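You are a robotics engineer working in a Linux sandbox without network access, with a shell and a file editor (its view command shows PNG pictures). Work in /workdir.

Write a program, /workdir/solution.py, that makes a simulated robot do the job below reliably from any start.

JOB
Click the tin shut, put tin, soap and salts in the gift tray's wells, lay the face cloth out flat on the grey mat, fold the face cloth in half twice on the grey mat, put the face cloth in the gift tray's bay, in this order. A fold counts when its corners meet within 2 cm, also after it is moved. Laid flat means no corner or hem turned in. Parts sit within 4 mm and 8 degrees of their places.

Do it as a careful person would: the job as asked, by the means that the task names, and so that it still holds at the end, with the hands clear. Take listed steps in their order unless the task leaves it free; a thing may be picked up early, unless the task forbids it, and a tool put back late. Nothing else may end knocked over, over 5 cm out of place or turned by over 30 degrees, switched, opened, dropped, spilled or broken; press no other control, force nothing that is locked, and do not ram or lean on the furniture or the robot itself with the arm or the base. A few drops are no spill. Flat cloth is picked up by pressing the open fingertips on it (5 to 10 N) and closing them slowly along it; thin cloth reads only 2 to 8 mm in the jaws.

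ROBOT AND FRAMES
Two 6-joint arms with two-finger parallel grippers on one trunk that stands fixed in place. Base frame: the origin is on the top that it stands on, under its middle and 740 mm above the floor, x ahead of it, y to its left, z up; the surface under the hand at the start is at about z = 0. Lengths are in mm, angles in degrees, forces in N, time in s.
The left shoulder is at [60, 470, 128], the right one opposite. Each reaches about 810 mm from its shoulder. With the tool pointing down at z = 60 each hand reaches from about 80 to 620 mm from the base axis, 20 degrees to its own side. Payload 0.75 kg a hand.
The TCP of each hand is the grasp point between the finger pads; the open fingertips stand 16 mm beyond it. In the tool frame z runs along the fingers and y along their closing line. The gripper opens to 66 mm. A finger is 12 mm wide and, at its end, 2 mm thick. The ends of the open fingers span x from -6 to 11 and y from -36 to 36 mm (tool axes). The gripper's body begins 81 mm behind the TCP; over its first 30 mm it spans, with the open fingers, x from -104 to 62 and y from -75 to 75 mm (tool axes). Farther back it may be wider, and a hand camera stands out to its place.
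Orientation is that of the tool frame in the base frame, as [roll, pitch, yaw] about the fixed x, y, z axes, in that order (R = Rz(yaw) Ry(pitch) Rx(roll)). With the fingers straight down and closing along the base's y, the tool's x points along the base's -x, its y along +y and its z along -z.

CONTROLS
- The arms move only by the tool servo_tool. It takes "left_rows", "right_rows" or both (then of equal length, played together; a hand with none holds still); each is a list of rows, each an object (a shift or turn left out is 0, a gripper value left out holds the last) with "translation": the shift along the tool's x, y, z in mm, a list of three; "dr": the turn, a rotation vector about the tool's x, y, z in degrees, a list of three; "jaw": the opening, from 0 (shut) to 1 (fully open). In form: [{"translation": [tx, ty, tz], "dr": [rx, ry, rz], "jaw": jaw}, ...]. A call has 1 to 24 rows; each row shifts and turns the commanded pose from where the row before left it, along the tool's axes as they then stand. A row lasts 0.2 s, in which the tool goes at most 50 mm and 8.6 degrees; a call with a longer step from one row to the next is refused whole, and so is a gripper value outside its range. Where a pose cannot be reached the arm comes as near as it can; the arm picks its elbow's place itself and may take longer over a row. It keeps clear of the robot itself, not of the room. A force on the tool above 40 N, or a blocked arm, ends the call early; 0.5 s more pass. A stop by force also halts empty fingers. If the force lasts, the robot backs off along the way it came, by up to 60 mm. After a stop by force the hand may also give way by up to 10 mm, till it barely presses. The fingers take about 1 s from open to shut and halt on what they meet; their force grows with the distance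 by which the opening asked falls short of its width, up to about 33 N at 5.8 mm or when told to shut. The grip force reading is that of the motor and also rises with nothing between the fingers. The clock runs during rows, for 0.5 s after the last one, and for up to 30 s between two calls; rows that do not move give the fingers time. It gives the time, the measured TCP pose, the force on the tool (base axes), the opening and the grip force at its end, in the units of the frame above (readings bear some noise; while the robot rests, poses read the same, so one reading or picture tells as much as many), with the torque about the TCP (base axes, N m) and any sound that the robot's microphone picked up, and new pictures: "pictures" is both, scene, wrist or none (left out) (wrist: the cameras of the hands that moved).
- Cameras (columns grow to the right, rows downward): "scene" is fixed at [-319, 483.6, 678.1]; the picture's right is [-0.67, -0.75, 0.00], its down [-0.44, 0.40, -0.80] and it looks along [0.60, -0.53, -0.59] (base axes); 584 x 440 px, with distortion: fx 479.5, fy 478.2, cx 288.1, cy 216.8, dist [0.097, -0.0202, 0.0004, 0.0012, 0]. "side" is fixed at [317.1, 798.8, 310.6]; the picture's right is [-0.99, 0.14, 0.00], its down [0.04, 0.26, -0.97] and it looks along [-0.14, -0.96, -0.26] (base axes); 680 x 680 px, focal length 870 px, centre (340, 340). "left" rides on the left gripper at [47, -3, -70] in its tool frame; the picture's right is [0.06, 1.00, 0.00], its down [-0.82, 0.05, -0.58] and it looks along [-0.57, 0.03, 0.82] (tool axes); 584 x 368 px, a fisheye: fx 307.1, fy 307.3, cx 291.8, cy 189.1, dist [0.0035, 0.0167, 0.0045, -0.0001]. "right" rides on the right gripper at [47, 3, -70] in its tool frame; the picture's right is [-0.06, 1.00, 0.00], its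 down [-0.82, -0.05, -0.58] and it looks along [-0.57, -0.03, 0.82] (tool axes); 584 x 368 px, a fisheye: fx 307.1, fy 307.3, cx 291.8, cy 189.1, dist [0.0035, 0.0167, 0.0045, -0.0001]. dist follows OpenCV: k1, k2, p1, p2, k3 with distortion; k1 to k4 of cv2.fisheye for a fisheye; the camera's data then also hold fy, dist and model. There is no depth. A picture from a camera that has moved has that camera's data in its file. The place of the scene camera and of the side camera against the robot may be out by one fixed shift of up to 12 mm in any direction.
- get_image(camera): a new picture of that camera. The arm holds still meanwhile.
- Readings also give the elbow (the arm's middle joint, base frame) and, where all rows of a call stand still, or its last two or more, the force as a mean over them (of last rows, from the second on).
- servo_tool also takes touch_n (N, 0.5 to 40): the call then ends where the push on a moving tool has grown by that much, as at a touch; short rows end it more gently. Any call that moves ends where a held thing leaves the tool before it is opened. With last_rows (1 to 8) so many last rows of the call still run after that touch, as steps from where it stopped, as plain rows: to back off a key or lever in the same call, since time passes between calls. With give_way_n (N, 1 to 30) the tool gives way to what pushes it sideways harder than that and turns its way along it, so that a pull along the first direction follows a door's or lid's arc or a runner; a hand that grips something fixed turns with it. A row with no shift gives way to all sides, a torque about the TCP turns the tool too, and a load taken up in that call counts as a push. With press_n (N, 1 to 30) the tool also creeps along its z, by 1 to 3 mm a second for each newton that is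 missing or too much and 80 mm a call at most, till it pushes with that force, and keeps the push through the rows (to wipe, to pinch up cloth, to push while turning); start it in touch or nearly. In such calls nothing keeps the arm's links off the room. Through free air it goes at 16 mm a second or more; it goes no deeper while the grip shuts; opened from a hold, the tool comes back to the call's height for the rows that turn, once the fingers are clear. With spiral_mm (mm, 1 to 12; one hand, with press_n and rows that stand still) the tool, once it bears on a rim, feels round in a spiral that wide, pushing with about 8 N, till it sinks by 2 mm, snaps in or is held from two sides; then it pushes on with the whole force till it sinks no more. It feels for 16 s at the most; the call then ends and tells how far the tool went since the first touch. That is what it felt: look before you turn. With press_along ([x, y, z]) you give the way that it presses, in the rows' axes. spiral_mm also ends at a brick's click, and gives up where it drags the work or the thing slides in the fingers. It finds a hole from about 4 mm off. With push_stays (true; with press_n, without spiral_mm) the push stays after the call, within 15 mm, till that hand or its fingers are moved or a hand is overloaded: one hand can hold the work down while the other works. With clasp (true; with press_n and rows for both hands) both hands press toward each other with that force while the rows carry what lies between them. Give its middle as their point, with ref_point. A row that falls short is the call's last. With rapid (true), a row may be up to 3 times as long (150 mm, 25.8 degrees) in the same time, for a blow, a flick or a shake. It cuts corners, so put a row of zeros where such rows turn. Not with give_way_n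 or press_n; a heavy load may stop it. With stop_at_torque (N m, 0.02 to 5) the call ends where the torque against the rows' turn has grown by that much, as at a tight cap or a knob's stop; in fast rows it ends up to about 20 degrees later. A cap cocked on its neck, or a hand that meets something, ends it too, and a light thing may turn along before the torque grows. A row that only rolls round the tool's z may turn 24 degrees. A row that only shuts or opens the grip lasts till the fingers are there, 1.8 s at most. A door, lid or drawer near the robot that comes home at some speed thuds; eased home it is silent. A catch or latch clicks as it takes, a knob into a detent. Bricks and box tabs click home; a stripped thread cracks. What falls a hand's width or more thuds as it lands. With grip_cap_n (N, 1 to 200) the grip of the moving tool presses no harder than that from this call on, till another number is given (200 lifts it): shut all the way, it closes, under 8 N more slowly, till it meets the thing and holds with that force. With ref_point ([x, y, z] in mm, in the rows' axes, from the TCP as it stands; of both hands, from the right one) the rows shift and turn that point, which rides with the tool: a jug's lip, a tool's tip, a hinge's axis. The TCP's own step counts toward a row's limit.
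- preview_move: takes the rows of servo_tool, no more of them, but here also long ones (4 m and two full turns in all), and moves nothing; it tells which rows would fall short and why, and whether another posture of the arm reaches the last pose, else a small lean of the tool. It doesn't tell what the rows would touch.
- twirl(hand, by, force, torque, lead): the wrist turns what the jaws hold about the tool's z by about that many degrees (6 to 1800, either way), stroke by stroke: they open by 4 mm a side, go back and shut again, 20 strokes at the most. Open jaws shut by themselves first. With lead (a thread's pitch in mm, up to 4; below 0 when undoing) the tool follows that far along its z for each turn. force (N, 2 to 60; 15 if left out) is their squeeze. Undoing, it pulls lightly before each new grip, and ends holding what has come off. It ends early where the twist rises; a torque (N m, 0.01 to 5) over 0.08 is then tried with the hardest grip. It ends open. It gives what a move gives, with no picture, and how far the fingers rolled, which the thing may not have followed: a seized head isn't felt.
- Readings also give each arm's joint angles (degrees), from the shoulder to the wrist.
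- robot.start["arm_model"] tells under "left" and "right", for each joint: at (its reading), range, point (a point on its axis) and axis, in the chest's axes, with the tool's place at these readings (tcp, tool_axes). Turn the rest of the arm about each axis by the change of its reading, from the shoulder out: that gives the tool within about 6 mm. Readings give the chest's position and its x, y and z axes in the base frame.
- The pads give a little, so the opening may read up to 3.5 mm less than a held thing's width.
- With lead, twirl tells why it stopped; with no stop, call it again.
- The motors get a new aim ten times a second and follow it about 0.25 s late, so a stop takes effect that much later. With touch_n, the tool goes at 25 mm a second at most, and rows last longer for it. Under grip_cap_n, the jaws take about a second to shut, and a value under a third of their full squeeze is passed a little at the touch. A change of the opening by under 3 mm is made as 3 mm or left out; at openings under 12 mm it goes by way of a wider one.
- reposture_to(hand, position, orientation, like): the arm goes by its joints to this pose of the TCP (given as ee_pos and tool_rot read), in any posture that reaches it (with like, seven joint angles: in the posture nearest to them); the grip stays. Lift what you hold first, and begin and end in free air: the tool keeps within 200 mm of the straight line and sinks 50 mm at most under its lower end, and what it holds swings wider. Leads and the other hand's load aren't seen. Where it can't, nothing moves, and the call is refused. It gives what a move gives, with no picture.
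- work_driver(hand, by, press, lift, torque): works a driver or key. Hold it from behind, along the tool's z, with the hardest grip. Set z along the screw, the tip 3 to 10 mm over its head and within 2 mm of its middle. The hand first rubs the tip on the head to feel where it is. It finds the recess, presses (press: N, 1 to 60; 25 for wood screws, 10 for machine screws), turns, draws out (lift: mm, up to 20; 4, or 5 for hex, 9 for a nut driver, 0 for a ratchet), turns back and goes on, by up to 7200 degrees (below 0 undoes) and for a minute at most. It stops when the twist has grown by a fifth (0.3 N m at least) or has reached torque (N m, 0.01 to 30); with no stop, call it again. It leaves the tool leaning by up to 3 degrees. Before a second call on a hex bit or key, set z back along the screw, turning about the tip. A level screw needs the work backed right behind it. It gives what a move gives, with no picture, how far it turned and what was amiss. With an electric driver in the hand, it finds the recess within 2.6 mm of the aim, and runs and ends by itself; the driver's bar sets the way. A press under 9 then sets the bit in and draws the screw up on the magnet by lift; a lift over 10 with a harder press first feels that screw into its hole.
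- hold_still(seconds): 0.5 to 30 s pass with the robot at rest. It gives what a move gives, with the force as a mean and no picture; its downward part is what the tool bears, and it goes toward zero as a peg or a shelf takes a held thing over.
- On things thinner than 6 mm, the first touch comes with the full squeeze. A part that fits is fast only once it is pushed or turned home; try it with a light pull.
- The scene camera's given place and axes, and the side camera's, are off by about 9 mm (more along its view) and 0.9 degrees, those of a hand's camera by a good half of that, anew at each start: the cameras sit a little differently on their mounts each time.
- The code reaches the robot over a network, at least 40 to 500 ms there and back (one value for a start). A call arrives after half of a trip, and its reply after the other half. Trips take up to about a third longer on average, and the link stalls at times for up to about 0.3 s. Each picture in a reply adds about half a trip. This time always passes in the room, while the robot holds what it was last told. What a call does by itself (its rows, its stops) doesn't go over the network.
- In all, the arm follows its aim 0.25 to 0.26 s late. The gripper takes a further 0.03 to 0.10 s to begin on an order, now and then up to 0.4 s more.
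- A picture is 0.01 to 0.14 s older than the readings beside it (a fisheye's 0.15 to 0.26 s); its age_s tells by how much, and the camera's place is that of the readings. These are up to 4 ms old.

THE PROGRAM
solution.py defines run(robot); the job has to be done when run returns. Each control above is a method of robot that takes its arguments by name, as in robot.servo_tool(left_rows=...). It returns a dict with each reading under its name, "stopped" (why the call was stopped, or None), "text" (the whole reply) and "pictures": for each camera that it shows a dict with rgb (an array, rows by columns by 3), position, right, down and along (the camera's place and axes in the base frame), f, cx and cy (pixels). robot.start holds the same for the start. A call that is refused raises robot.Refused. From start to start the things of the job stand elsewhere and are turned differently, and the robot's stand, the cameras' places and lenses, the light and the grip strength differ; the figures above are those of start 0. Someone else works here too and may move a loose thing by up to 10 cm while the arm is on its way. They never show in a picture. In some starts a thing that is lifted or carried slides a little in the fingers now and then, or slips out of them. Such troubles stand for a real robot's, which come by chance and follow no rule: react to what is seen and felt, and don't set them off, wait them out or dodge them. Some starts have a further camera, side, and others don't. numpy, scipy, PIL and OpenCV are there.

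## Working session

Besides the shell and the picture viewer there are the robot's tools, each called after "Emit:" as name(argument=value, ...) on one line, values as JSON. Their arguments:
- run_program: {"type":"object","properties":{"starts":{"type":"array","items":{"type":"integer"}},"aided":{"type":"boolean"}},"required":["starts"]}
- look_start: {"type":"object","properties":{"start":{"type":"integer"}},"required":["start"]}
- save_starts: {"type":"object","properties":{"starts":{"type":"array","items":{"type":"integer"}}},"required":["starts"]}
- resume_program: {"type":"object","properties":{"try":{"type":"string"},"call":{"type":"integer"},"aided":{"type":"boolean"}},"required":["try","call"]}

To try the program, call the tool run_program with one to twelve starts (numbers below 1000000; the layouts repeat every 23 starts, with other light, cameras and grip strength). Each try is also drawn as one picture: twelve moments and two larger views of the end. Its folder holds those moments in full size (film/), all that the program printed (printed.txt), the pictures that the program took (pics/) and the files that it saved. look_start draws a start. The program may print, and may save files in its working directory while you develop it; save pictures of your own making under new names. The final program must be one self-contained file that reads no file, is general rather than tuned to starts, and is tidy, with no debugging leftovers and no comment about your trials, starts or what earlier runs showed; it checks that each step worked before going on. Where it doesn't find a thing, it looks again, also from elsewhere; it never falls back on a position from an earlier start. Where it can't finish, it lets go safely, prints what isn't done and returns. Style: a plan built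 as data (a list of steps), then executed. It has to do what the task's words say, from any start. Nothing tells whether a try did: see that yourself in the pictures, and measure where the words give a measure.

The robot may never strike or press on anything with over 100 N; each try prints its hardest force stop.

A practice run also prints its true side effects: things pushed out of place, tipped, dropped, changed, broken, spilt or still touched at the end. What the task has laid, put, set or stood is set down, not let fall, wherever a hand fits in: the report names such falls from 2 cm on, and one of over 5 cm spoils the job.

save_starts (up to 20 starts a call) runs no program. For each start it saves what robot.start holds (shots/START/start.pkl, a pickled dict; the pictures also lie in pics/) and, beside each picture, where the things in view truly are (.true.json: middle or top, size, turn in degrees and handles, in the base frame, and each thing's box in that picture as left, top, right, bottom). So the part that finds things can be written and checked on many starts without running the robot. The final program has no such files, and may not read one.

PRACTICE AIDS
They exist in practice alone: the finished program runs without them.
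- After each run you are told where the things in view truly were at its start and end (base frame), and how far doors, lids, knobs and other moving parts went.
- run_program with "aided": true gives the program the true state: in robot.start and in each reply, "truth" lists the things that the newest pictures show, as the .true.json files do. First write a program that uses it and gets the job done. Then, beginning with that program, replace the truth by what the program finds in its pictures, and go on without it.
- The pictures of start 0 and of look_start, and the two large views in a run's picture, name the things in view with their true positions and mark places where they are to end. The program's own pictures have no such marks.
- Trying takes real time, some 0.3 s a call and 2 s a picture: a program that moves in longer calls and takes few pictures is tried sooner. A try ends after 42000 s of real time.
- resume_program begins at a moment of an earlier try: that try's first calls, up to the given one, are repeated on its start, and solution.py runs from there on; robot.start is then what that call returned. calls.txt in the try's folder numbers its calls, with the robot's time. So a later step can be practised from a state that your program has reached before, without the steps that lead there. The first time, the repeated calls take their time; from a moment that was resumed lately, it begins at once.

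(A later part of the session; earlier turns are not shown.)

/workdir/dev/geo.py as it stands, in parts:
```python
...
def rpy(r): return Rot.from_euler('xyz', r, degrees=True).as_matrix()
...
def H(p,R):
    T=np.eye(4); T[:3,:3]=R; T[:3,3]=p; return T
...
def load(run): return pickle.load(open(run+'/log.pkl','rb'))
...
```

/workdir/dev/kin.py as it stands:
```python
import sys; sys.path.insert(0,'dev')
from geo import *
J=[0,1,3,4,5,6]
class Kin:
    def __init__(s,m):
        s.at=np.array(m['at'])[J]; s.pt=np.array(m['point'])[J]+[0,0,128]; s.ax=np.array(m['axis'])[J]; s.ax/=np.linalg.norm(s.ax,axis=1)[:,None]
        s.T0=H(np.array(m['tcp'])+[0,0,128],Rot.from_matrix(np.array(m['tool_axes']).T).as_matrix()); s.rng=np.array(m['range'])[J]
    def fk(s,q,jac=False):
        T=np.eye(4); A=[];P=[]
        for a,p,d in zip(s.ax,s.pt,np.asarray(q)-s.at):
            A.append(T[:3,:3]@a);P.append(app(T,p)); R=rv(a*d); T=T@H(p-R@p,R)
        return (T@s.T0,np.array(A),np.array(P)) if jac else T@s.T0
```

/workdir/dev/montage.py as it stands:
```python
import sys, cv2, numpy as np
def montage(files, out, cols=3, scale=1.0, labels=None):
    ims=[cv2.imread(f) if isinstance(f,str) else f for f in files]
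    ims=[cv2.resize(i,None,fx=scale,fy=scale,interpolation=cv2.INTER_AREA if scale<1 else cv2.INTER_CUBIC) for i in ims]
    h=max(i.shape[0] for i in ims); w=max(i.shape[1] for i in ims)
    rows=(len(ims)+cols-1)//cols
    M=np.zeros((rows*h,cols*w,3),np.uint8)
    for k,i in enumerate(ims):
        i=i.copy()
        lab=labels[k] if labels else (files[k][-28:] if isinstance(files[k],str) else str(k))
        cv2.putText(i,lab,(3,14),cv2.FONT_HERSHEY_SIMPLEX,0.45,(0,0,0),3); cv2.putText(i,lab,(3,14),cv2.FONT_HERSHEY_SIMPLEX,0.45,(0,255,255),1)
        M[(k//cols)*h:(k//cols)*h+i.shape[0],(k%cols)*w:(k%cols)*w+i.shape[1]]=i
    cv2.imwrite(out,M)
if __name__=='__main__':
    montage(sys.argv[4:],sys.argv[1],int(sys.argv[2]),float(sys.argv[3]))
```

```bash
cd /workdir; cat >> dev/kin.py <<'E'
    def ik(s,T,q):
        q=np.array(q,float)
        for _ in range(30):
            Tc,A,P=s.fk(q,True); e=np.r_[T[:3,3]-Tc[:3,3],200*Rot.from_matrix(T[:3,:3]@Tc[:3,:3].T).as_rotvec()]
            if np.abs(e).max()<.01: break
            Jm=np.r_[np.cross(A,Tc[:3,3]-P).T,200*A.T]; d=np.degrees(np.linalg.solve(Jm.T@Jm+25*np.eye(6),Jm.T@e)); q+=d*min(1,20/np.abs(d).max())
        return q
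E
python3 - <<'E'
import sys; sys.path.insert(0,'dev')
from kin import *
np.set_printoptions(suppress=True,linewidth=170)
L=load('runs/002_start0')
for h in ('left','right'):
    K=Kin(L[0]['out']['arm_model'][h]); prev=np.array(L[0]['out'][h+'_joint angles'])[J]
    for i,l in enumerate(L[1:],1):
        o=l['out']; q=np.array(o[h+'_joint angles'])[J]
        if h+'_rows' not in l['kw']: continue
        qm=K.ik(H(o[h+'_ee_pos'],rpy(o[h+'_tool_rot'])),q); qc=K.ik(H(*l['cmd'][h]),q)
        Tc,A,P=K.fk(q,True); tau=np.cross(A,Tc[:3,3]-P)@np.array(o[h+'_ft_force'])/1000+A@np.array(o[h+'_ft_torque'])
        print(h[0],i,'moved',(q-prev).round(0),'cmd-meas',(qc-qm).round(2),'tau',tau.round(2)); prev=q
E
```

```text
l 2 moved [  0. -10.   9.   1.  21. -49.] cmd-meas [-0.06 -0.97  0.48 -0.04  0.29 -0.35] tau [-0.01  0.39 -1.91  0.08 -1.77  0.02]
l 3 moved [ -0.   1.  16.  -0. -18.  -1.] cmd-meas [ 0.01  0.83 -0.06 -0.02  0.13 -0.2 ] tau [ 0.17 -0.96 -0.73  0.17  0.25 -0.02]
l 4 moved [-6. -4. -1. 14.  1. 45.] cmd-meas [-0.03 -0.77  0.11 -0.03 -0.04  0.6 ] tau [-0.47  0.06 -2.01  0.   -1.29  0.02]
l 5 moved [ 10.   2.  -3. -26.   4. -81.] cmd-meas [ 0.1  -0.73  0.22 -0.12  0.08 -0.12] tau [ 0.3   0.16 -2.34 -0.05 -1.56 -0.04]
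l 6 moved [  4.  -7.   9.  -9. -15. -44.] cmd-meas [-0.03 -0.59  0.23 -0.04 -0.28 -0.15] tau [ 0.5   0.3  -1.6   0.02 -1.23  0.02]
l 7 moved [-17.   0.  12.  19. -18. -17.] cmd-meas [-0.12  0.39  0.43  0.23  0.1  -0.39] tau [ 0.33 -0.8  -0.69  0.11  0.12  0.01]
l 8 moved [ 3. -7. 10.  0. -2. 52.] cmd-meas [-0.13 -0.33  0.08 -0.01  0.11  0.18] tau [-0.15  0.35 -2.25 -0.02 -1.5  -0.01]
l 9 moved [ 6. -2.  3.  0. -1. 46.] cmd-meas [ 0.14 -0.45 -0.13 -0.01  0.48  0.45] tau [-0.09  0.02 -1.7  -0.18 -1.15 -0.06]
l 10 moved [ 7.  3. -5. -0.  1. 57.] cmd-meas [ 0.09  0.83 -0.8   0.12  0.38  0.25] tau [-0.01  0.27  1.94 -0.09  1.2  -0.03]
l 11 moved [ 1.  7. -9. -0.  2. 41.] cmd-meas [-0.01  0.62 -0.38  0.21  0.24  0.53] tau [ 0.02  0.75  2.61 -0.06  1.23 -0.03]
l 12 moved [-3.  2.  5.  0. -8. -3.] cmd-meas [-0.14  0.73  0.26  0.15 -0.1   0.1 ] tau [-0.11 -0.82 -0.9  -0.16 -0.05 -0.02]
l 13 moved [ -5.  -5.   9.  -0.  -2. -95.] cmd-meas [-0.24 -0.49  0.17  0.19 -0.09 -0.03] tau [-0.04 -0.09 -2.54 -0.03 -1.43  0.01]
l 14 moved [  3. -33.  25.  -3. -12.   5.] cmd-meas [-0.14 -0.13  0.26  0.18 -0.15  0.04] tau [-0.09 -0.24 -2.05 -0.03 -0.97  0.04]
l 15 moved [-21.   7. -31.   4.  43.  -3.] cmd-meas [ 0.13  0.51 -0.32 -0.37  0.15  0.4 ] tau [ 0.02  0.26  1.45 -0.06  0.45 -0.02]
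r 1 moved [-69. -23.  39.   1.  -2. -49.] cmd-meas [ 0.82  0.42 -0.34 -0.82 -0.08  0.95] tau [ 0.21 -0.25 -0.14  0.26  0.43 -0.02]
r 16 moved [ 87.  27. -41.   2.  19.   9.] cmd-meas [-0.15  0.08 -0.02  0.23  0.02 -0.48] tau [ 0.06  0.16  1.66  0.03  0.69 -0.05]
r 17 moved [ -5.  -4.   6.  16. -12.  59.] cmd-meas [-0.44 -0.5   0.07  0.48 -0.03 -0.1 ] tau [-0.13  0.13 -2.09  0.3  -1.28  0.  ]
r 18 moved [  10.    3.   -4.  -33.    8. -111.] cmd-meas [ 0.15 -0.92  0.38 -0.01 -0.11 -0.35] tau [ 0.22  0.13 -2.05 -0.1  -1.17 -0.02]
r 19 moved [ -1. -28.  43.  14. -31.  55.] cmd-meas [-0.07  0.02  0.11  0.45 -0.43 -0.17] tau [-0.   -0.19 -2.12 -0.03 -1.   -0.02]
r 20 moved [ -4.  28. -30.   3.  22.  -4.] cmd-meas [-0.03  0.68 -1.02  0.28  0.6  -0.1 ] tau [ 0.11  0.22  1.66  0.05  0.63 -0.01]
r 21 moved [ -1.   1.  32.  -2. -54.  -2.] cmd-meas [-0.01  0.19  0.6   0.17 -0.3   0.09] tau [ 0.24 -0.77 -0.66  0.24  0.16  0.06]
r 22 moved [ 0.  5.  4. -0. -9.  0.] cmd-meas [ 0.01  3.77  1.36  0.19 -4.74 -0.21] tau [ 0.03  0.03  0.29  0.19 -0.07  0.09]
r 23 moved [ 0. -4. -3. -0.  8. -0.] cmd-meas [-0.03 -0.91 -0.42  0.33  0.1  -0.21] tau [ 0.21  1.64  1.    0.07 -0.39  0.  ]
```

```bash
cd /workdir; mkdir -p src; cat > src/a_base.py <<'E'
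import math

import cv2
import numpy as np
from scipy import ndimage
from scipy.optimize import least_squares
from scipy.spatial.transform import Rotation


class Trouble(Exception):
    """A step that could not be done."""


# ---------------------------------------------------------------- geometry

def turn(vector):
    """Rotation matrix of a rotation vector in degrees."""
    return cv2.Rodrigues(np.radians(np.asarray(vector, float)))[0]


def turn_of(matrix):
    return np.degrees(Rotation.from_matrix(matrix).as_rotvec())


def frame(position, rotation=None):
    matrix = np.eye(4)
    matrix[:3, 3] = position
    if rotation is not None:
        matrix[:3, :3] = rotation
    return matrix


def flat_frame(x, y, yaw, z=0.0):
    return frame([x, y, z], turn([0, 0, yaw]))


def nudge(step):
    """The frame of a shift and a rotation vector, six numbers."""
    return frame(step[:3], turn(step[3:]))


def inverse(matrix):
    return frame(-matrix[:3, :3].T @ matrix[:3, 3], matrix[:3, :3].T)


def carry(matrix, points):
    return np.asarray(points, float) @ matrix[:3, :3].T + matrix[:3, 3]


def raised(points, z):
    points = np.asarray(points, float)[..., :2]
    return np.concatenate([points, np.full(points.shape[:-1] + (1,), float(z))], -1)


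def norm(vector):
    return np.linalg.norm(vector, axis=-1)


def unit(vector):
    vector = np.asarray(vector, float)
    return vector / (norm(vector)[..., None] + 1e-12)


def bearing(vector):
    return math.degrees(math.atan2(vector[1], vector[0]))


def heading(angle):
    return np.array([math.cos(math.radians(angle)), math.sin(math.radians(angle))])


def across(vector):
    """The vector turned left by a right angle."""
    vector = np.asarray(vector, float)
    return np.stack([-vector[..., 1], vector[..., 0]], -1)


def wrap(angle, period=360.0):
    return (angle + period / 2) % period - period / 2


# ---------------------------------------------------------------- cameras

class Camera:
    """A picture with its lens; `place` takes camera axes to the base frame."""

    def __init__(self, picture):
        axes = np.array([picture["right"], picture["down"], picture["along"]], float).T
        self.rgb = np.asarray(picture["rgb"])
        self.given = frame(picture["position"], Rotation.from_matrix(axes).as_matrix())
        self.place = self.given
        self.focal = np.array([picture["f"], picture.get("fy", picture["f"])], float)
        self.centre = np.array([picture["cx"], picture["cy"]], float)
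        self.dist = np.array(picture.get("dist", np.zeros(5)), float)
        self.fisheye = picture.get("model") == "fisheye"

    def _stretch(self, angle):
        k, square = self.dist, angle * angle
        return 1 + square * (k[0] + square * (k[1] + square * (k[2] + square * k[3])))

    def project(self, local):
        """Pixels of points given in camera axes."""
        if self.fisheye:
            radius = np.hypot(local[..., 0], local[..., 1]) + 1e-9
            angle = np.arctan2(radius, local[..., 2])
            flat = local[..., :2] * (angle * self._stretch(angle) / radius)[..., None]
        else:
            k, depth = self.dist, np.maximum(local[..., 2], 1e-3)
            x, y = local[..., 0] / depth, local[..., 1] / depth
            square = np.minimum(x * x + y * y, 2.0)
            gain = 1 + square * (k[0] + square * (k[1] + square * k[4]))
            flat = np.stack([x * gain + 2 * k[2] * x * y + k[3] * (square + 2 * x * x),
                             y * gain + k[2] * (square + 2 * y * y) + 2 * k[3] * x * y], -1)
        return flat * self.focal + self.centre

    def pixels(self, points):
        return self.project(carry(inverse(self.place), points))

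    def rays(self, pixels):
        """Unit rays of pixels, in camera axes."""
        pixels = np.asarray(pixels, float)
        flat = (pixels - self.centre) / self.focal
        if self.fisheye:
            radius = norm(flat) + 1e-9
            angle = radius
            for _ in range(8):
                angle = radius / self._stretch(angle)
            return np.concatenate([flat * (np.sin(angle) / radius)[..., None], np.cos(angle)[..., None]], -1)
        rays = raised(flat, 1)
        for _ in range(6):
            rays[..., :2] += (pixels - self.project(rays)) / self.focal
        return unit(rays)

    def on_plane(self, pixels, z):
        """Where the pixels' rays meet the level plane at height z."""
        rays = self.rays(pixels) @ self.place[:3, :3].T
        return self.place[:3, 3] + rays * ((z - self.place[2, 3]) / np.minimum(rays[..., 2], -1e-3))[..., None]


# ---------------------------------------------------------------- arms

DOWN = np.diag([-1.0, 1.0, -1.0])
TIP = np.array([2.5, 0.0, 16.0])
FULL_GAP = 66.0
JOINTS = [0, 1, 3, 4, 5, 6]


def stance(point, z, yaw, lean=(0.0, 0.0)):
    """A hand's pose: the point between the fingertips, the way its camera faces, and
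    the level vector (degrees) by which the fingers point away from straight down."""
    return np.array([point[0], point[1], z, yaw, lean[0], lean[1]], float)


def tool_frame(pose):
    rotation = turn([pose[5], -pose[4], 0]) @ turn([0, 0, pose[3]]) @ DOWN
    return frame(pose[:3] - rotation @ TIP, rotation)


def shifted(pose, shift=(0.0, 0.0), up=0.0):
    return pose + np.array([shift[0], shift[1], up, 0, 0, 0])


class Arm:
    """One arm's kinematics, its readings and the joint offsets found by calibration."""

    def __init__(self, side, start):
        model = start["arm_model"][side]
        chest = frame(start["chest position"], np.array(start["chest axes"], float).T)
        self.side = side
        self.zero = np.array(model["at"], float)[JOINTS]
        self.limits = np.array(model["range"], float)[JOINTS]
        self.points = carry(chest, np.array(model["point"])[JOINTS])
        self.axes = unit(np.array(model["axis"], float)[JOINTS]) @ chest[:3, :3].T
        self.home = chest @ frame(model["tcp"], Rotation.from_matrix(np.array(model["tool_axes"]).T).as_matrix())
        self.base = self.points[0, :2]
        self.offsets = np.zeros(6)
        self.mount = np.eye(4)
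        self.update(start)
        self.command = self.read
        self.goal = self.pose()
        self.trim = np.zeros(6)

    def update(self, reply):
        side = self.side
        rotation = Rotation.from_euler("xyz", reply[side + "_tool_rot"], degrees=True).as_matrix()
        self.read = frame(reply[side + "_ee_pos"], rotation)
        self.joints = np.array(reply[side + "_joint angles"], float)[JOINTS]
        self.force = np.array(reply[side + "_ft_force"], float)
        self.gap = float(reply[side + "_finger_gap"])
        self.grip = float(reply[side + "_grasp_force"])

    def chain(self, joints):
        """The tool's frame and each joint's axis and point at these joint angles."""
        moved, axes, points = np.eye(4), [], []
        for axis, point, angle in zip(self.axes, self.points, joints - self.zero):
            axes.append(moved[:3, :3] @ axis)
            points.append(carry(moved, point))
            rotation = turn(axis * angle)
            moved = moved @ frame(point - rotation @ point, rotation)
        return moved @ self.home, np.array(axes), np.array(points)

    def tool(self, joints):
        return self.chain(joints)[0]

    def solve(self, target, joints):
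        """Joint angles for a tool frame, starting from `joints`, and the miss in mm."""
        for _ in range(40):
            now, axes, points = self.chain(joints)
            miss = np.r_[target[:3, 3] - now[:3, 3], 200 * np.radians(turn_of(target[:3, :3] @ now[:3, :3].T))]
            if norm(miss) < 0.02:
                break
            slope = np.r_[np.cross(axes, now[:3, 3] - points).T, 200 * axes.T]
            step = np.degrees(np.linalg.solve(slope.T @ slope + 25 * np.eye(6), slope.T @ miss))
            joints = np.clip(joints + step * min(1.0, 20 / np.abs(step).max()), *self.limits.T)
        return joints, norm(miss)

    def correction(self, joints, offsets=None):
        """Takes a frame on the hand from where it is read to where it truly is."""
        offsets = self.offsets if offsets is None else offsets
        return self.tool(joints + offsets) @ inverse(self.tool(joints))

    def true_tool(self):
        return self.correction(self.joints) @ self.read

    def outward(self, point):
        """Bearing of a point from the arm's base."""
        return bearing(np.asarray(point[:2]) - self.base)

    def facing(self, point, yaw, period=360.0):
        """The equivalent of `yaw` that turns the wrist least at that point."""
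        ahead = self.outward(point)
        return ahead + wrap(yaw - ahead, period)

    def pose(self):
        tool = self.true_tool()
        fingers = tool[:3, 2]
        lean = unit(fingers[:2]) * math.degrees(math.atan2(norm(fingers[:2]), -fingers[2]))
        upright = turn([lean[1], -lean[0], 0]).T @ tool[:3, :3]
        tip = carry(tool, TIP)
        return stance(tip, tip[2], self.facing(tip, bearing(-upright[:, 0])), lean)
E
cat > src/b_rig.py <<'E'


# ---------------------------------------------------------------- motion

class Rig:
    """Both arms, moved along paths of true poses."""

    def __init__(self, robot):
        self.robot = robot
        self.left, self.right = Arm("left", robot.start), Arm("right", robot.start)
        self.reply = robot.start

    def call(self, name, **arguments):
        self.reply = getattr(self.robot, name)(**arguments)
        for arm in (self.left, self.right):
            arm.update(self.reply)
        return self.reply

    def move(self, paths, speed=160.0, rest=1, jaw=None, **options):
        """Play `paths` (arm: list of poses, of equal length) together; True if not stopped."""
        tracks = {arm: [] for arm in paths}
        last = {arm: arm.goal for arm in paths}
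        for poses in zip(*paths.values()):
            steps = [pose - last[arm] for arm, pose in zip(paths, poses)]
            count = max(1, *(math.ceil(max(norm(step[:3]) / (0.2 * speed), norm(step[3:]) / 7.5) - 1e-6)
                             for step in steps))
            for arm, step in zip(paths, steps):
                tracks[arm] += [last[arm] + step * (k + 1) / count for k in range(count)]
                last[arm] = tracks[arm][-1]
        return self.play({arm: track + track[-1:] * rest for arm, track in tracks.items()}, jaw, **options)

    def play(self, tracks, jaw=None, pictures=None, **options):
        length = len(next(iter(tracks.values())))
        for first in range(0, length, 24):
            arguments, aims = dict(options), {}
            if pictures and first + 24 >= length:
                arguments["pictures"] = pictures
            for arm, track in tracks.items():
                gaps = jaw.get(arm) if isinstance(jaw, dict) else jaw
                gaps = list(gaps) if np.ndim(gaps) else [gaps]
                gaps = (gaps + gaps[-1:] * length)[first:first + 24]
                arguments[arm.side + "_rows"], aims[arm] = self.rows(arm, track[first:first + 24], gaps)
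            stopped = self.call("servo_tool", **arguments)["stopped"]
            for arm, track in tracks.items():
                if stopped or "press_n" in options:
                    arm.command, arm.goal = arm.read, arm.pose()
                else:
                    arm.command, arm.goal = aims[arm], track[first:first + 24][-1]
            if stopped:
                return False
        return True

    @staticmethod
    def rows(arm, track, gaps):
        """Rows that take the arm's command through true poses, and the last command."""
        rows, command, joints = [], arm.command, arm.joints + arm.offsets
        for pose, gap in zip(track, gaps):
            joints, _ = arm.solve(tool_frame(pose), joints)
            aim = arm.tool(joints - arm.offsets + arm.trim)
            step = inverse(command) @ aim
            shift, spin = step[:3, 3], turn_of(step[:3, :3])
            shift, spin = shift * min(1.0, 49.5 / (norm(shift) + 1e-9)), spin * min(1.0, 8.5 / (norm(spin) + 1e-9))
            command = command @ nudge(np.r_[shift, spin])
            rows.append({"translation": shift.tolist(), "dr": spin.tolist()})
            if gap is not None:
                rows[-1]["jaw"] = float(np.clip(gap / FULL_GAP, 0, 1))
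        return rows, command

    def go(self, arm, *poses, **options):
        return self.move({arm: poses}, **options)
E
cat > dev/logwrap.py <<'E'


import pickle as _pickle, time as _time
np.set_printoptions(suppress=True, linewidth=200, precision=1)
class _Log:
    def __init__(s, robot):
        s._r = robot; s.start = robot.start; s.Refused = robot.Refused; s.n = 0
        s.f = open('log.pkl', 'wb'); s.t0 = _time.time(); s.note(dict(name='start', kw={}, out=robot.start))
    def note(s, rec):
        _pickle.dump(rec, s.f); s.f.flush()
    def __getattr__(s, name):
        def call(**kw):
            out = getattr(s._r, name)(**kw); s.n += 1
            s.note(dict(name=name, kw=kw, out=out, wall=_time.time() - s.t0))
            if name != 'preview_move' and 'time_s' in out:
                line = '#%d t%.1f w%.0f' % (s.n, out['time_s'], _time.time() - s.t0)
                for h in ('left', 'right'):
                    if h + '_rows' in kw:
                        line += ' %s %s F%s g%.1f/%.0f' % (h[0].upper(), np.array(out[h + '_ee_pos']), np.array(out[h + '_ft_force']).round(0), out[h + '_finger_gap'], out[h + '_grasp_force'])
                extra = [l for l in out['text'].split('\n') if l and not l.startswith(('time_s', 'left_', 'right_', 'chest', 'left joints', 'right joints'))]
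                print(line, list(out.get('pictures') or {}) or '', ' | '.join(extra)[:260], flush=True)
            else:
                print('#%d' % s.n, name, kw.get('camera', ''), flush=True)
            return out
        return call
def truth(reply, name):
    return next((t for t in reply.get('truth', []) if t['name'] == name), None)
_run = run
def run(robot):
    return _run(_Log(robot))
E
cat > dev/build.sh <<'E'
#!/bin/bash
# usage: build.sh [experiment file]   (with logging wrapper)
cd /workdir; cat src/[a-y]_*.py ${1:-src/z_*.py} dev/logwrap.py > solution.py; python3 -c "import ast;ast.parse(open('solution.py').read())"
E
chmod +x dev/build.sh
cat > dev/lib.py <<'E'
import sys,glob,pickle,json; sys.path.insert(0,'/workdir/dev')
for _f in sorted(glob.glob('/workdir/src/[a-y]_*.py')): exec(compile(open(_f).read(),_f,'exec'))
from montage import montage
np.set_printoptions(suppress=True,linewidth=200,precision=2)
def rundir(n): return glob.glob('/workdir/runs/%03d_*'%n)[0] if isinstance(n,int) else n
def load(n):
    L=[]
    with open(rundir(n)+'/log.pkl','rb') as f:
        while True:
            try: L.append(pickle.load(f))
            except EOFError: break
    return L[0] if isinstance(L[0],list) else L
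def truth(reply,name): return next((t for t in reply.get('truth',[]) if t['name']==name),None)
def bgr(a): return np.ascontiguousarray(a[...,::-1])
E
cat > dev/e2.py <<'E'

def show(rig, cams=('scene',)):
    for c in cams:
        o=rig.robot.get_image(camera=c)
    t=truth(o,'face cloth')
    if t: print('   cloth',t['own_corners'],t['lies_open'],t['top_z'])
def run(robot):
    rig=Rig(robot); R=rig.right; L=rig.left
    R.offsets=np.array([1.65,-0.03,0.31,-1.08,-2.26,2.48]); L.offsets=np.array([0.17,0.03,-0.03,-0.62,0.5,-0.22])
    R.goal=R.pose(); L.goal=L.pose()
    C=np.array(truth(robot.start,'face cloth')['own_corners'])
    c=C[2,:2]; inward=heading(-120)
    p=c+inward*22
    g=stance(p,40,R.facing(p,-120+90,180))
    rig.move({R:[shifted(g,up=100),g],L:[stance((330,300),200,-30)]*2},jaw={R:40},pictures='wrist')
    print(R.pose(),g)
    rig.go(R,shifted(g,up=-32),speed=60); print(R.pose())
    rig.go(R,R.goal,press_n=7,rest=5,pictures='wrist'); print(R.pose())
    rig.play({R:[R.goal]*14},jaw=list(np.linspace(40,0,11)),press_n=7,pictures='wrist'); print(R.pose())
    show(rig,('side',))
    rig.go(R,shifted(R.goal,up=60),speed=80,pictures='wrist'); show(rig,('side',))
    rig.go(R,shifted(R.goal,up=140),speed=100,pictures='wrist'); show(rig,('side',))
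    rig.go(R,stance((280,-200),400,60),speed=120,pictures='wrist',rest=5); show(rig,('side','scene'))
E
dev/build.sh dev/e2.py
```

```text
(no output)
```

Emit:
run_program(starts=[0], aided=true)

```text
start 0: the program ran to its end; ended at 23 s after 12 calls; force stops 0; side effects: none; picture: runs/003_start0/film.png
truly, at the start (base frame, mm): scrub tin middle [314.0, 137.0, 23.0], turned 147.0 degrees; soap bar middle [282.0, 269.0, 20.0], turned 139.0 degrees; bath salt tube middle [228.0, 189.0, 37.0], turned 147.0 degrees; tin lid middle [364.0, 220.0, 12.0], turned 147.0 degrees; face cloth middle [283.0, -546.0, 22.0], its own corners [[252.0, -615.0, 6.0], [335.0, -558.0, 3.0], [316.0, -409.0, 3.0], [188.0, -594.0, 5.0]], 33% lying open; grey mat top [185.0, -160.0, 0.0], turned 90.0 degrees; gift tray's bay top [300.0, 209.0, 6.0], turned 147.0 degrees; gift tray middle [278.0, 174.0, 12.0], turned 147.0 degrees
truly, at the end (base frame, mm): scrub tin middle [314.0, 137.0, 23.0], turned 147.0 degrees; soap bar middle [282.0, 269.0, 20.0], turned 139.0 degrees; bath salt tube middle [228.0, 189.0, 37.0], turned 147.0 degrees; tin lid middle [364.0, 220.0, 12.0], turned 147.0 degrees; face cloth middle [283.0, -543.0, 21.0], its own corners [[252.0, -615.0, 6.0], [335.0, -558.0, 3.0], [318.0, -405.0, 3.0], [188.0, -594.0, 5.0]], 34% lying open; grey mat top [185.0, -160.0, 0.0], turned 90.0 degrees; gift tray's bay top [300.0, 209.0, 6.0], turned 147.0 degrees; gift tray middle [278.0, 174.0, 12.0], turned 147.0 degrees
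#1 t3.4 w8 L [332.4 294.7 214. ] F[ 6. -4.  2.] g66.1/0 R [ 302.1 -432.1   60.1] F[-1. -0.  3.] g39.9/0 ['right', 'left'] 
[ 305.1 -425.9   42.8  -30.     0.4    0.7] [ 305.  -428.1   40.   -30.     0.     0. ]
#2 t5.0 w13 R [ 302.9 -431.9   26.6] F[ 1. -0.  4.] g39.9/0  
[ 305.6 -425.4    9.4  -30.     0.     0.7]
#3 t6.8 w30 R [ 303.8 -431.4   19.4] F[-2. -0. 16.] g40.3/1 ['right'] 
[ 306.6 -424.8    2.3  -30.2    0.6    0.8]
#4 t15.2 w99 R [ 303.9 -431.3   19.7] F[-1. -1. 11.] g0.0/4 ['right'] 
[ 306.7 -424.7    2.6  -30.3    0.6    0.7]
#5 get_image side
   cloth [[252.0, -615.0, 6.0], [335.0, -558.0, 3.0], [306.0, -427.0, 1.0], [188.0, -594.0, 5.0]] 0.33 59.0
#6 t16.9 w112 R [ 299.5 -430.9   71.9] F[ 1. -0. -6.] g0.0/0 ['right'] 
#7 get_image side
   cloth [[252.0, -615.0, 6.0], [335.0, -558.0, 3.0], [318.0, -405.0, 3.0], [188.0, -594.0, 5.0]] 0.34 59.0
#8 t19.2 w118 R [ 301.3 -430.5  211.1] F[ 0.  1. -5.] g0.0/0 ['right'] 
#9 get_image side
   cloth [[252.0, -615.0, 6.0], [335.0, -558.0, 3.0], [318.0, -405.0, 3.0], [188.0, -594.0, 5.0]] 0.34 59.0
#10 t22.4 w127 R [ 286.7 -228.5  391. ] F[-4. -6. -8.] g0.0/0 ['right'] right hand out of reach, approached as far as the arm can: row 12 (row 12: joint 5 at its end (1 is at the shoulder); short by 10.0 mm and 2.0 degrees)
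#11 get_image side
#12 get_image scene
   cloth [[252.0, -615.0, 6.0], [335.0, -558.0, 3.0], [318.0, -405.0, 3.0], [188.0, -594.0, 5.0]] 0.34 59.0
```

```bash
cd /workdir; cat > dev/pics.py <<'E'
import sys,glob; sys.path.insert(0,'/workdir/dev')
from montage import montage
import cv2,os
# usage: pics.py run pattern cols scale [first [last]] [crop x0,y0,x1,y1]
d=glob.glob('/workdir/runs/%03d_*'%int(sys.argv[1]))[0]
fs=sorted(f for p in sys.argv[2].split(',') for f in glob.glob(d+'/pics/*_'+p+'.png'))
a=int(sys.argv[5]) if len(sys.argv)>5 else 0; b=int(sys.argv[6]) if len(sys.argv)>6 else 9999
fs=[f for f in fs if a<=int(os.path.basename(f).split('_')[0])<=b]
ims=[cv2.imread(f) for f in fs]
if len(sys.argv)>7:
    x0,y0,x1,y1=map(int,sys.argv[7].split(',')); ims=[i[y0:y1,x0:x1] for i in ims]
montage(ims,'/workdir/tmp/m1.png',int(sys.argv[3]),float(sys.argv[4]),[os.path.basename(f)[:-4] for f in fs]); print(len(fs))
E
python3 dev/pics.py 3 right 3 0.8 1
```

```text
6
```

View /workdir/tmp/m1.png

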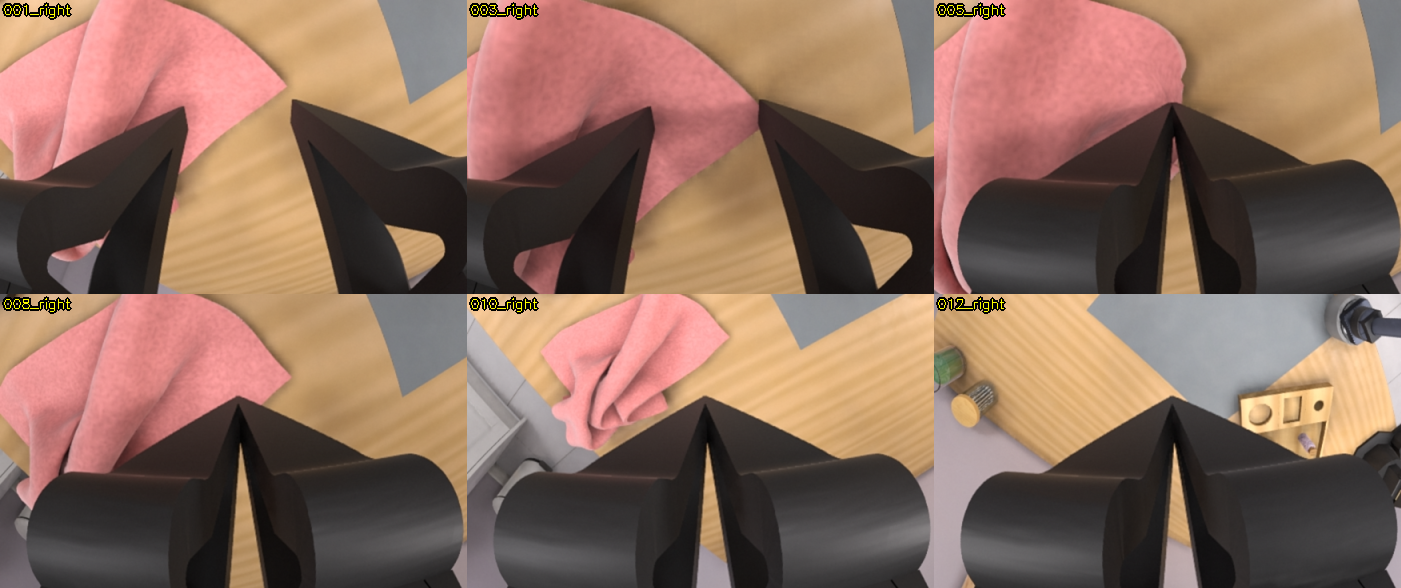

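```bash
cd /workdir; python3 - <<'E'
s=open('src/a_base.py').read()
s+='''
    def posture(self, pose):
        """Joint angles for a pose, elbow up and wrist unflipped, and the miss in mm."""
        joints = self.zero.copy()
        swing = self.outward(pose) - self.outward(self.home[:3, 3])
        joints[0] += swing * self.axes[0, 2]
        joints[5] += (pose[3] - swing - bearing(-self.home[:3, 0])) * self.axes[5, 2]
        return self.solve(tool_frame(pose), np.clip(joints, *self.limits.T))

    def reaches(self, pose):
        """Whether the pose is within reach, with room at the joints' ends."""
        wrist = carry(tool_frame(pose), [0, 0, -self.hand_length])
        if norm(wrist - self.points[1]) > self.span - 12 or abs(pose[3] - self.outward(pose)) > 175:
            return False
        joints, miss = self.posture(pose)
        room = np.minimum(joints - self.limits[:, 0], self.limits[:, 1] - joints)
        return bool(miss < 0.5 and room.min() > 6 and joints[4] > 12)
'''
s=s.replace("        self.offsets = np.zeros(6)\n","""        self.span = norm(self.points[2] - self.points[1]) + norm(self.points[4] - self.points[2])
        self.hand_length = norm(self.home[:3, 3] - self.points[4])
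        self.offsets = np.zeros(6)
""")
open('src/a_base.py','w').write(s)
E
cat > dev/e3.py <<'E'

def view(arm,c,rel,tilt,d,off=30):
    yaw=arm.outward(c)+rel
    p=stance((0,0),0,yaw,heading(yaw)*tilt); T=tool_frame(p)
    al=T[:3,:3]@np.array([-math.sin(math.radians(off)),0,math.cos(math.radians(off))])
    p[:3]+=np.array([c[0],c[1],0])-al*d-carry(T,[47,0,-70])
    return p
def run(robot):
    rig=Rig(robot); R=rig.right; L=rig.left
    tr=np.array(truth(robot.start,"gift tray's bay")['top']); m=np.array(truth(robot.start,'grey mat')['top']); cl=np.array(truth(robot.start,'face cloth')['centre'])
    def seq(arm,items):
        for c,rel,tilt,d in items:
            p=view(arm,c,rel,tilt,d)
            if not arm.reaches(p) or p[2]<95: print('skip',arm.side,rel,tilt,d,p); continue
            rig.go(arm,p,speed=220,rest=1,pictures='wrist')
    rig.move({R:[stance((260,-420),230,15)],L:[stance((260,380),230,-25)]},speed=220)
    seq(R,[(cl,-80,-25,350),(cl,0,-15,330),(cl,80,-25,330),(m,0,-15,420),(m,60,-25,400),(m,150,-30,420),(m,150,-5,300),(m,-60,-20,380),(m,-150,-30,400),(m,-90,0,260),((tr+m)/2,-100,-10,350),((tr+m)/2,0,10,350),(tr,0,25,330)])
    rig.go(R,stance((260,-420),230,15),speed=220,jaw=30,pictures='wrist')
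    seq(L,[((230,200),0,-15,420),((230,200),90,-25,420),(tr,150,-25,350),(tr,60,-5,260),(tr,-30,0,220),(tr,-130,-10,300),(tr,-150,-30,380),((tr+m)/2,-150,-35,380),((tr+m)/2,-60,5,330),(m,0,25,330),(m,0,10,380)])
    for p in (stance(m[:2]+[60,60],70,-70,heading(-70)*35),stance(m[:2]+[100,100],70,20,heading(-70)*25)):
        if L.reaches(p): rig.go(L,p,pictures='wrist')
    rig.go(L,stance((260,380),230,-25),speed=220,jaw=15,pictures='wrist')
E
dev/build.sh dev/e3.py
```

```text
(no output)
```

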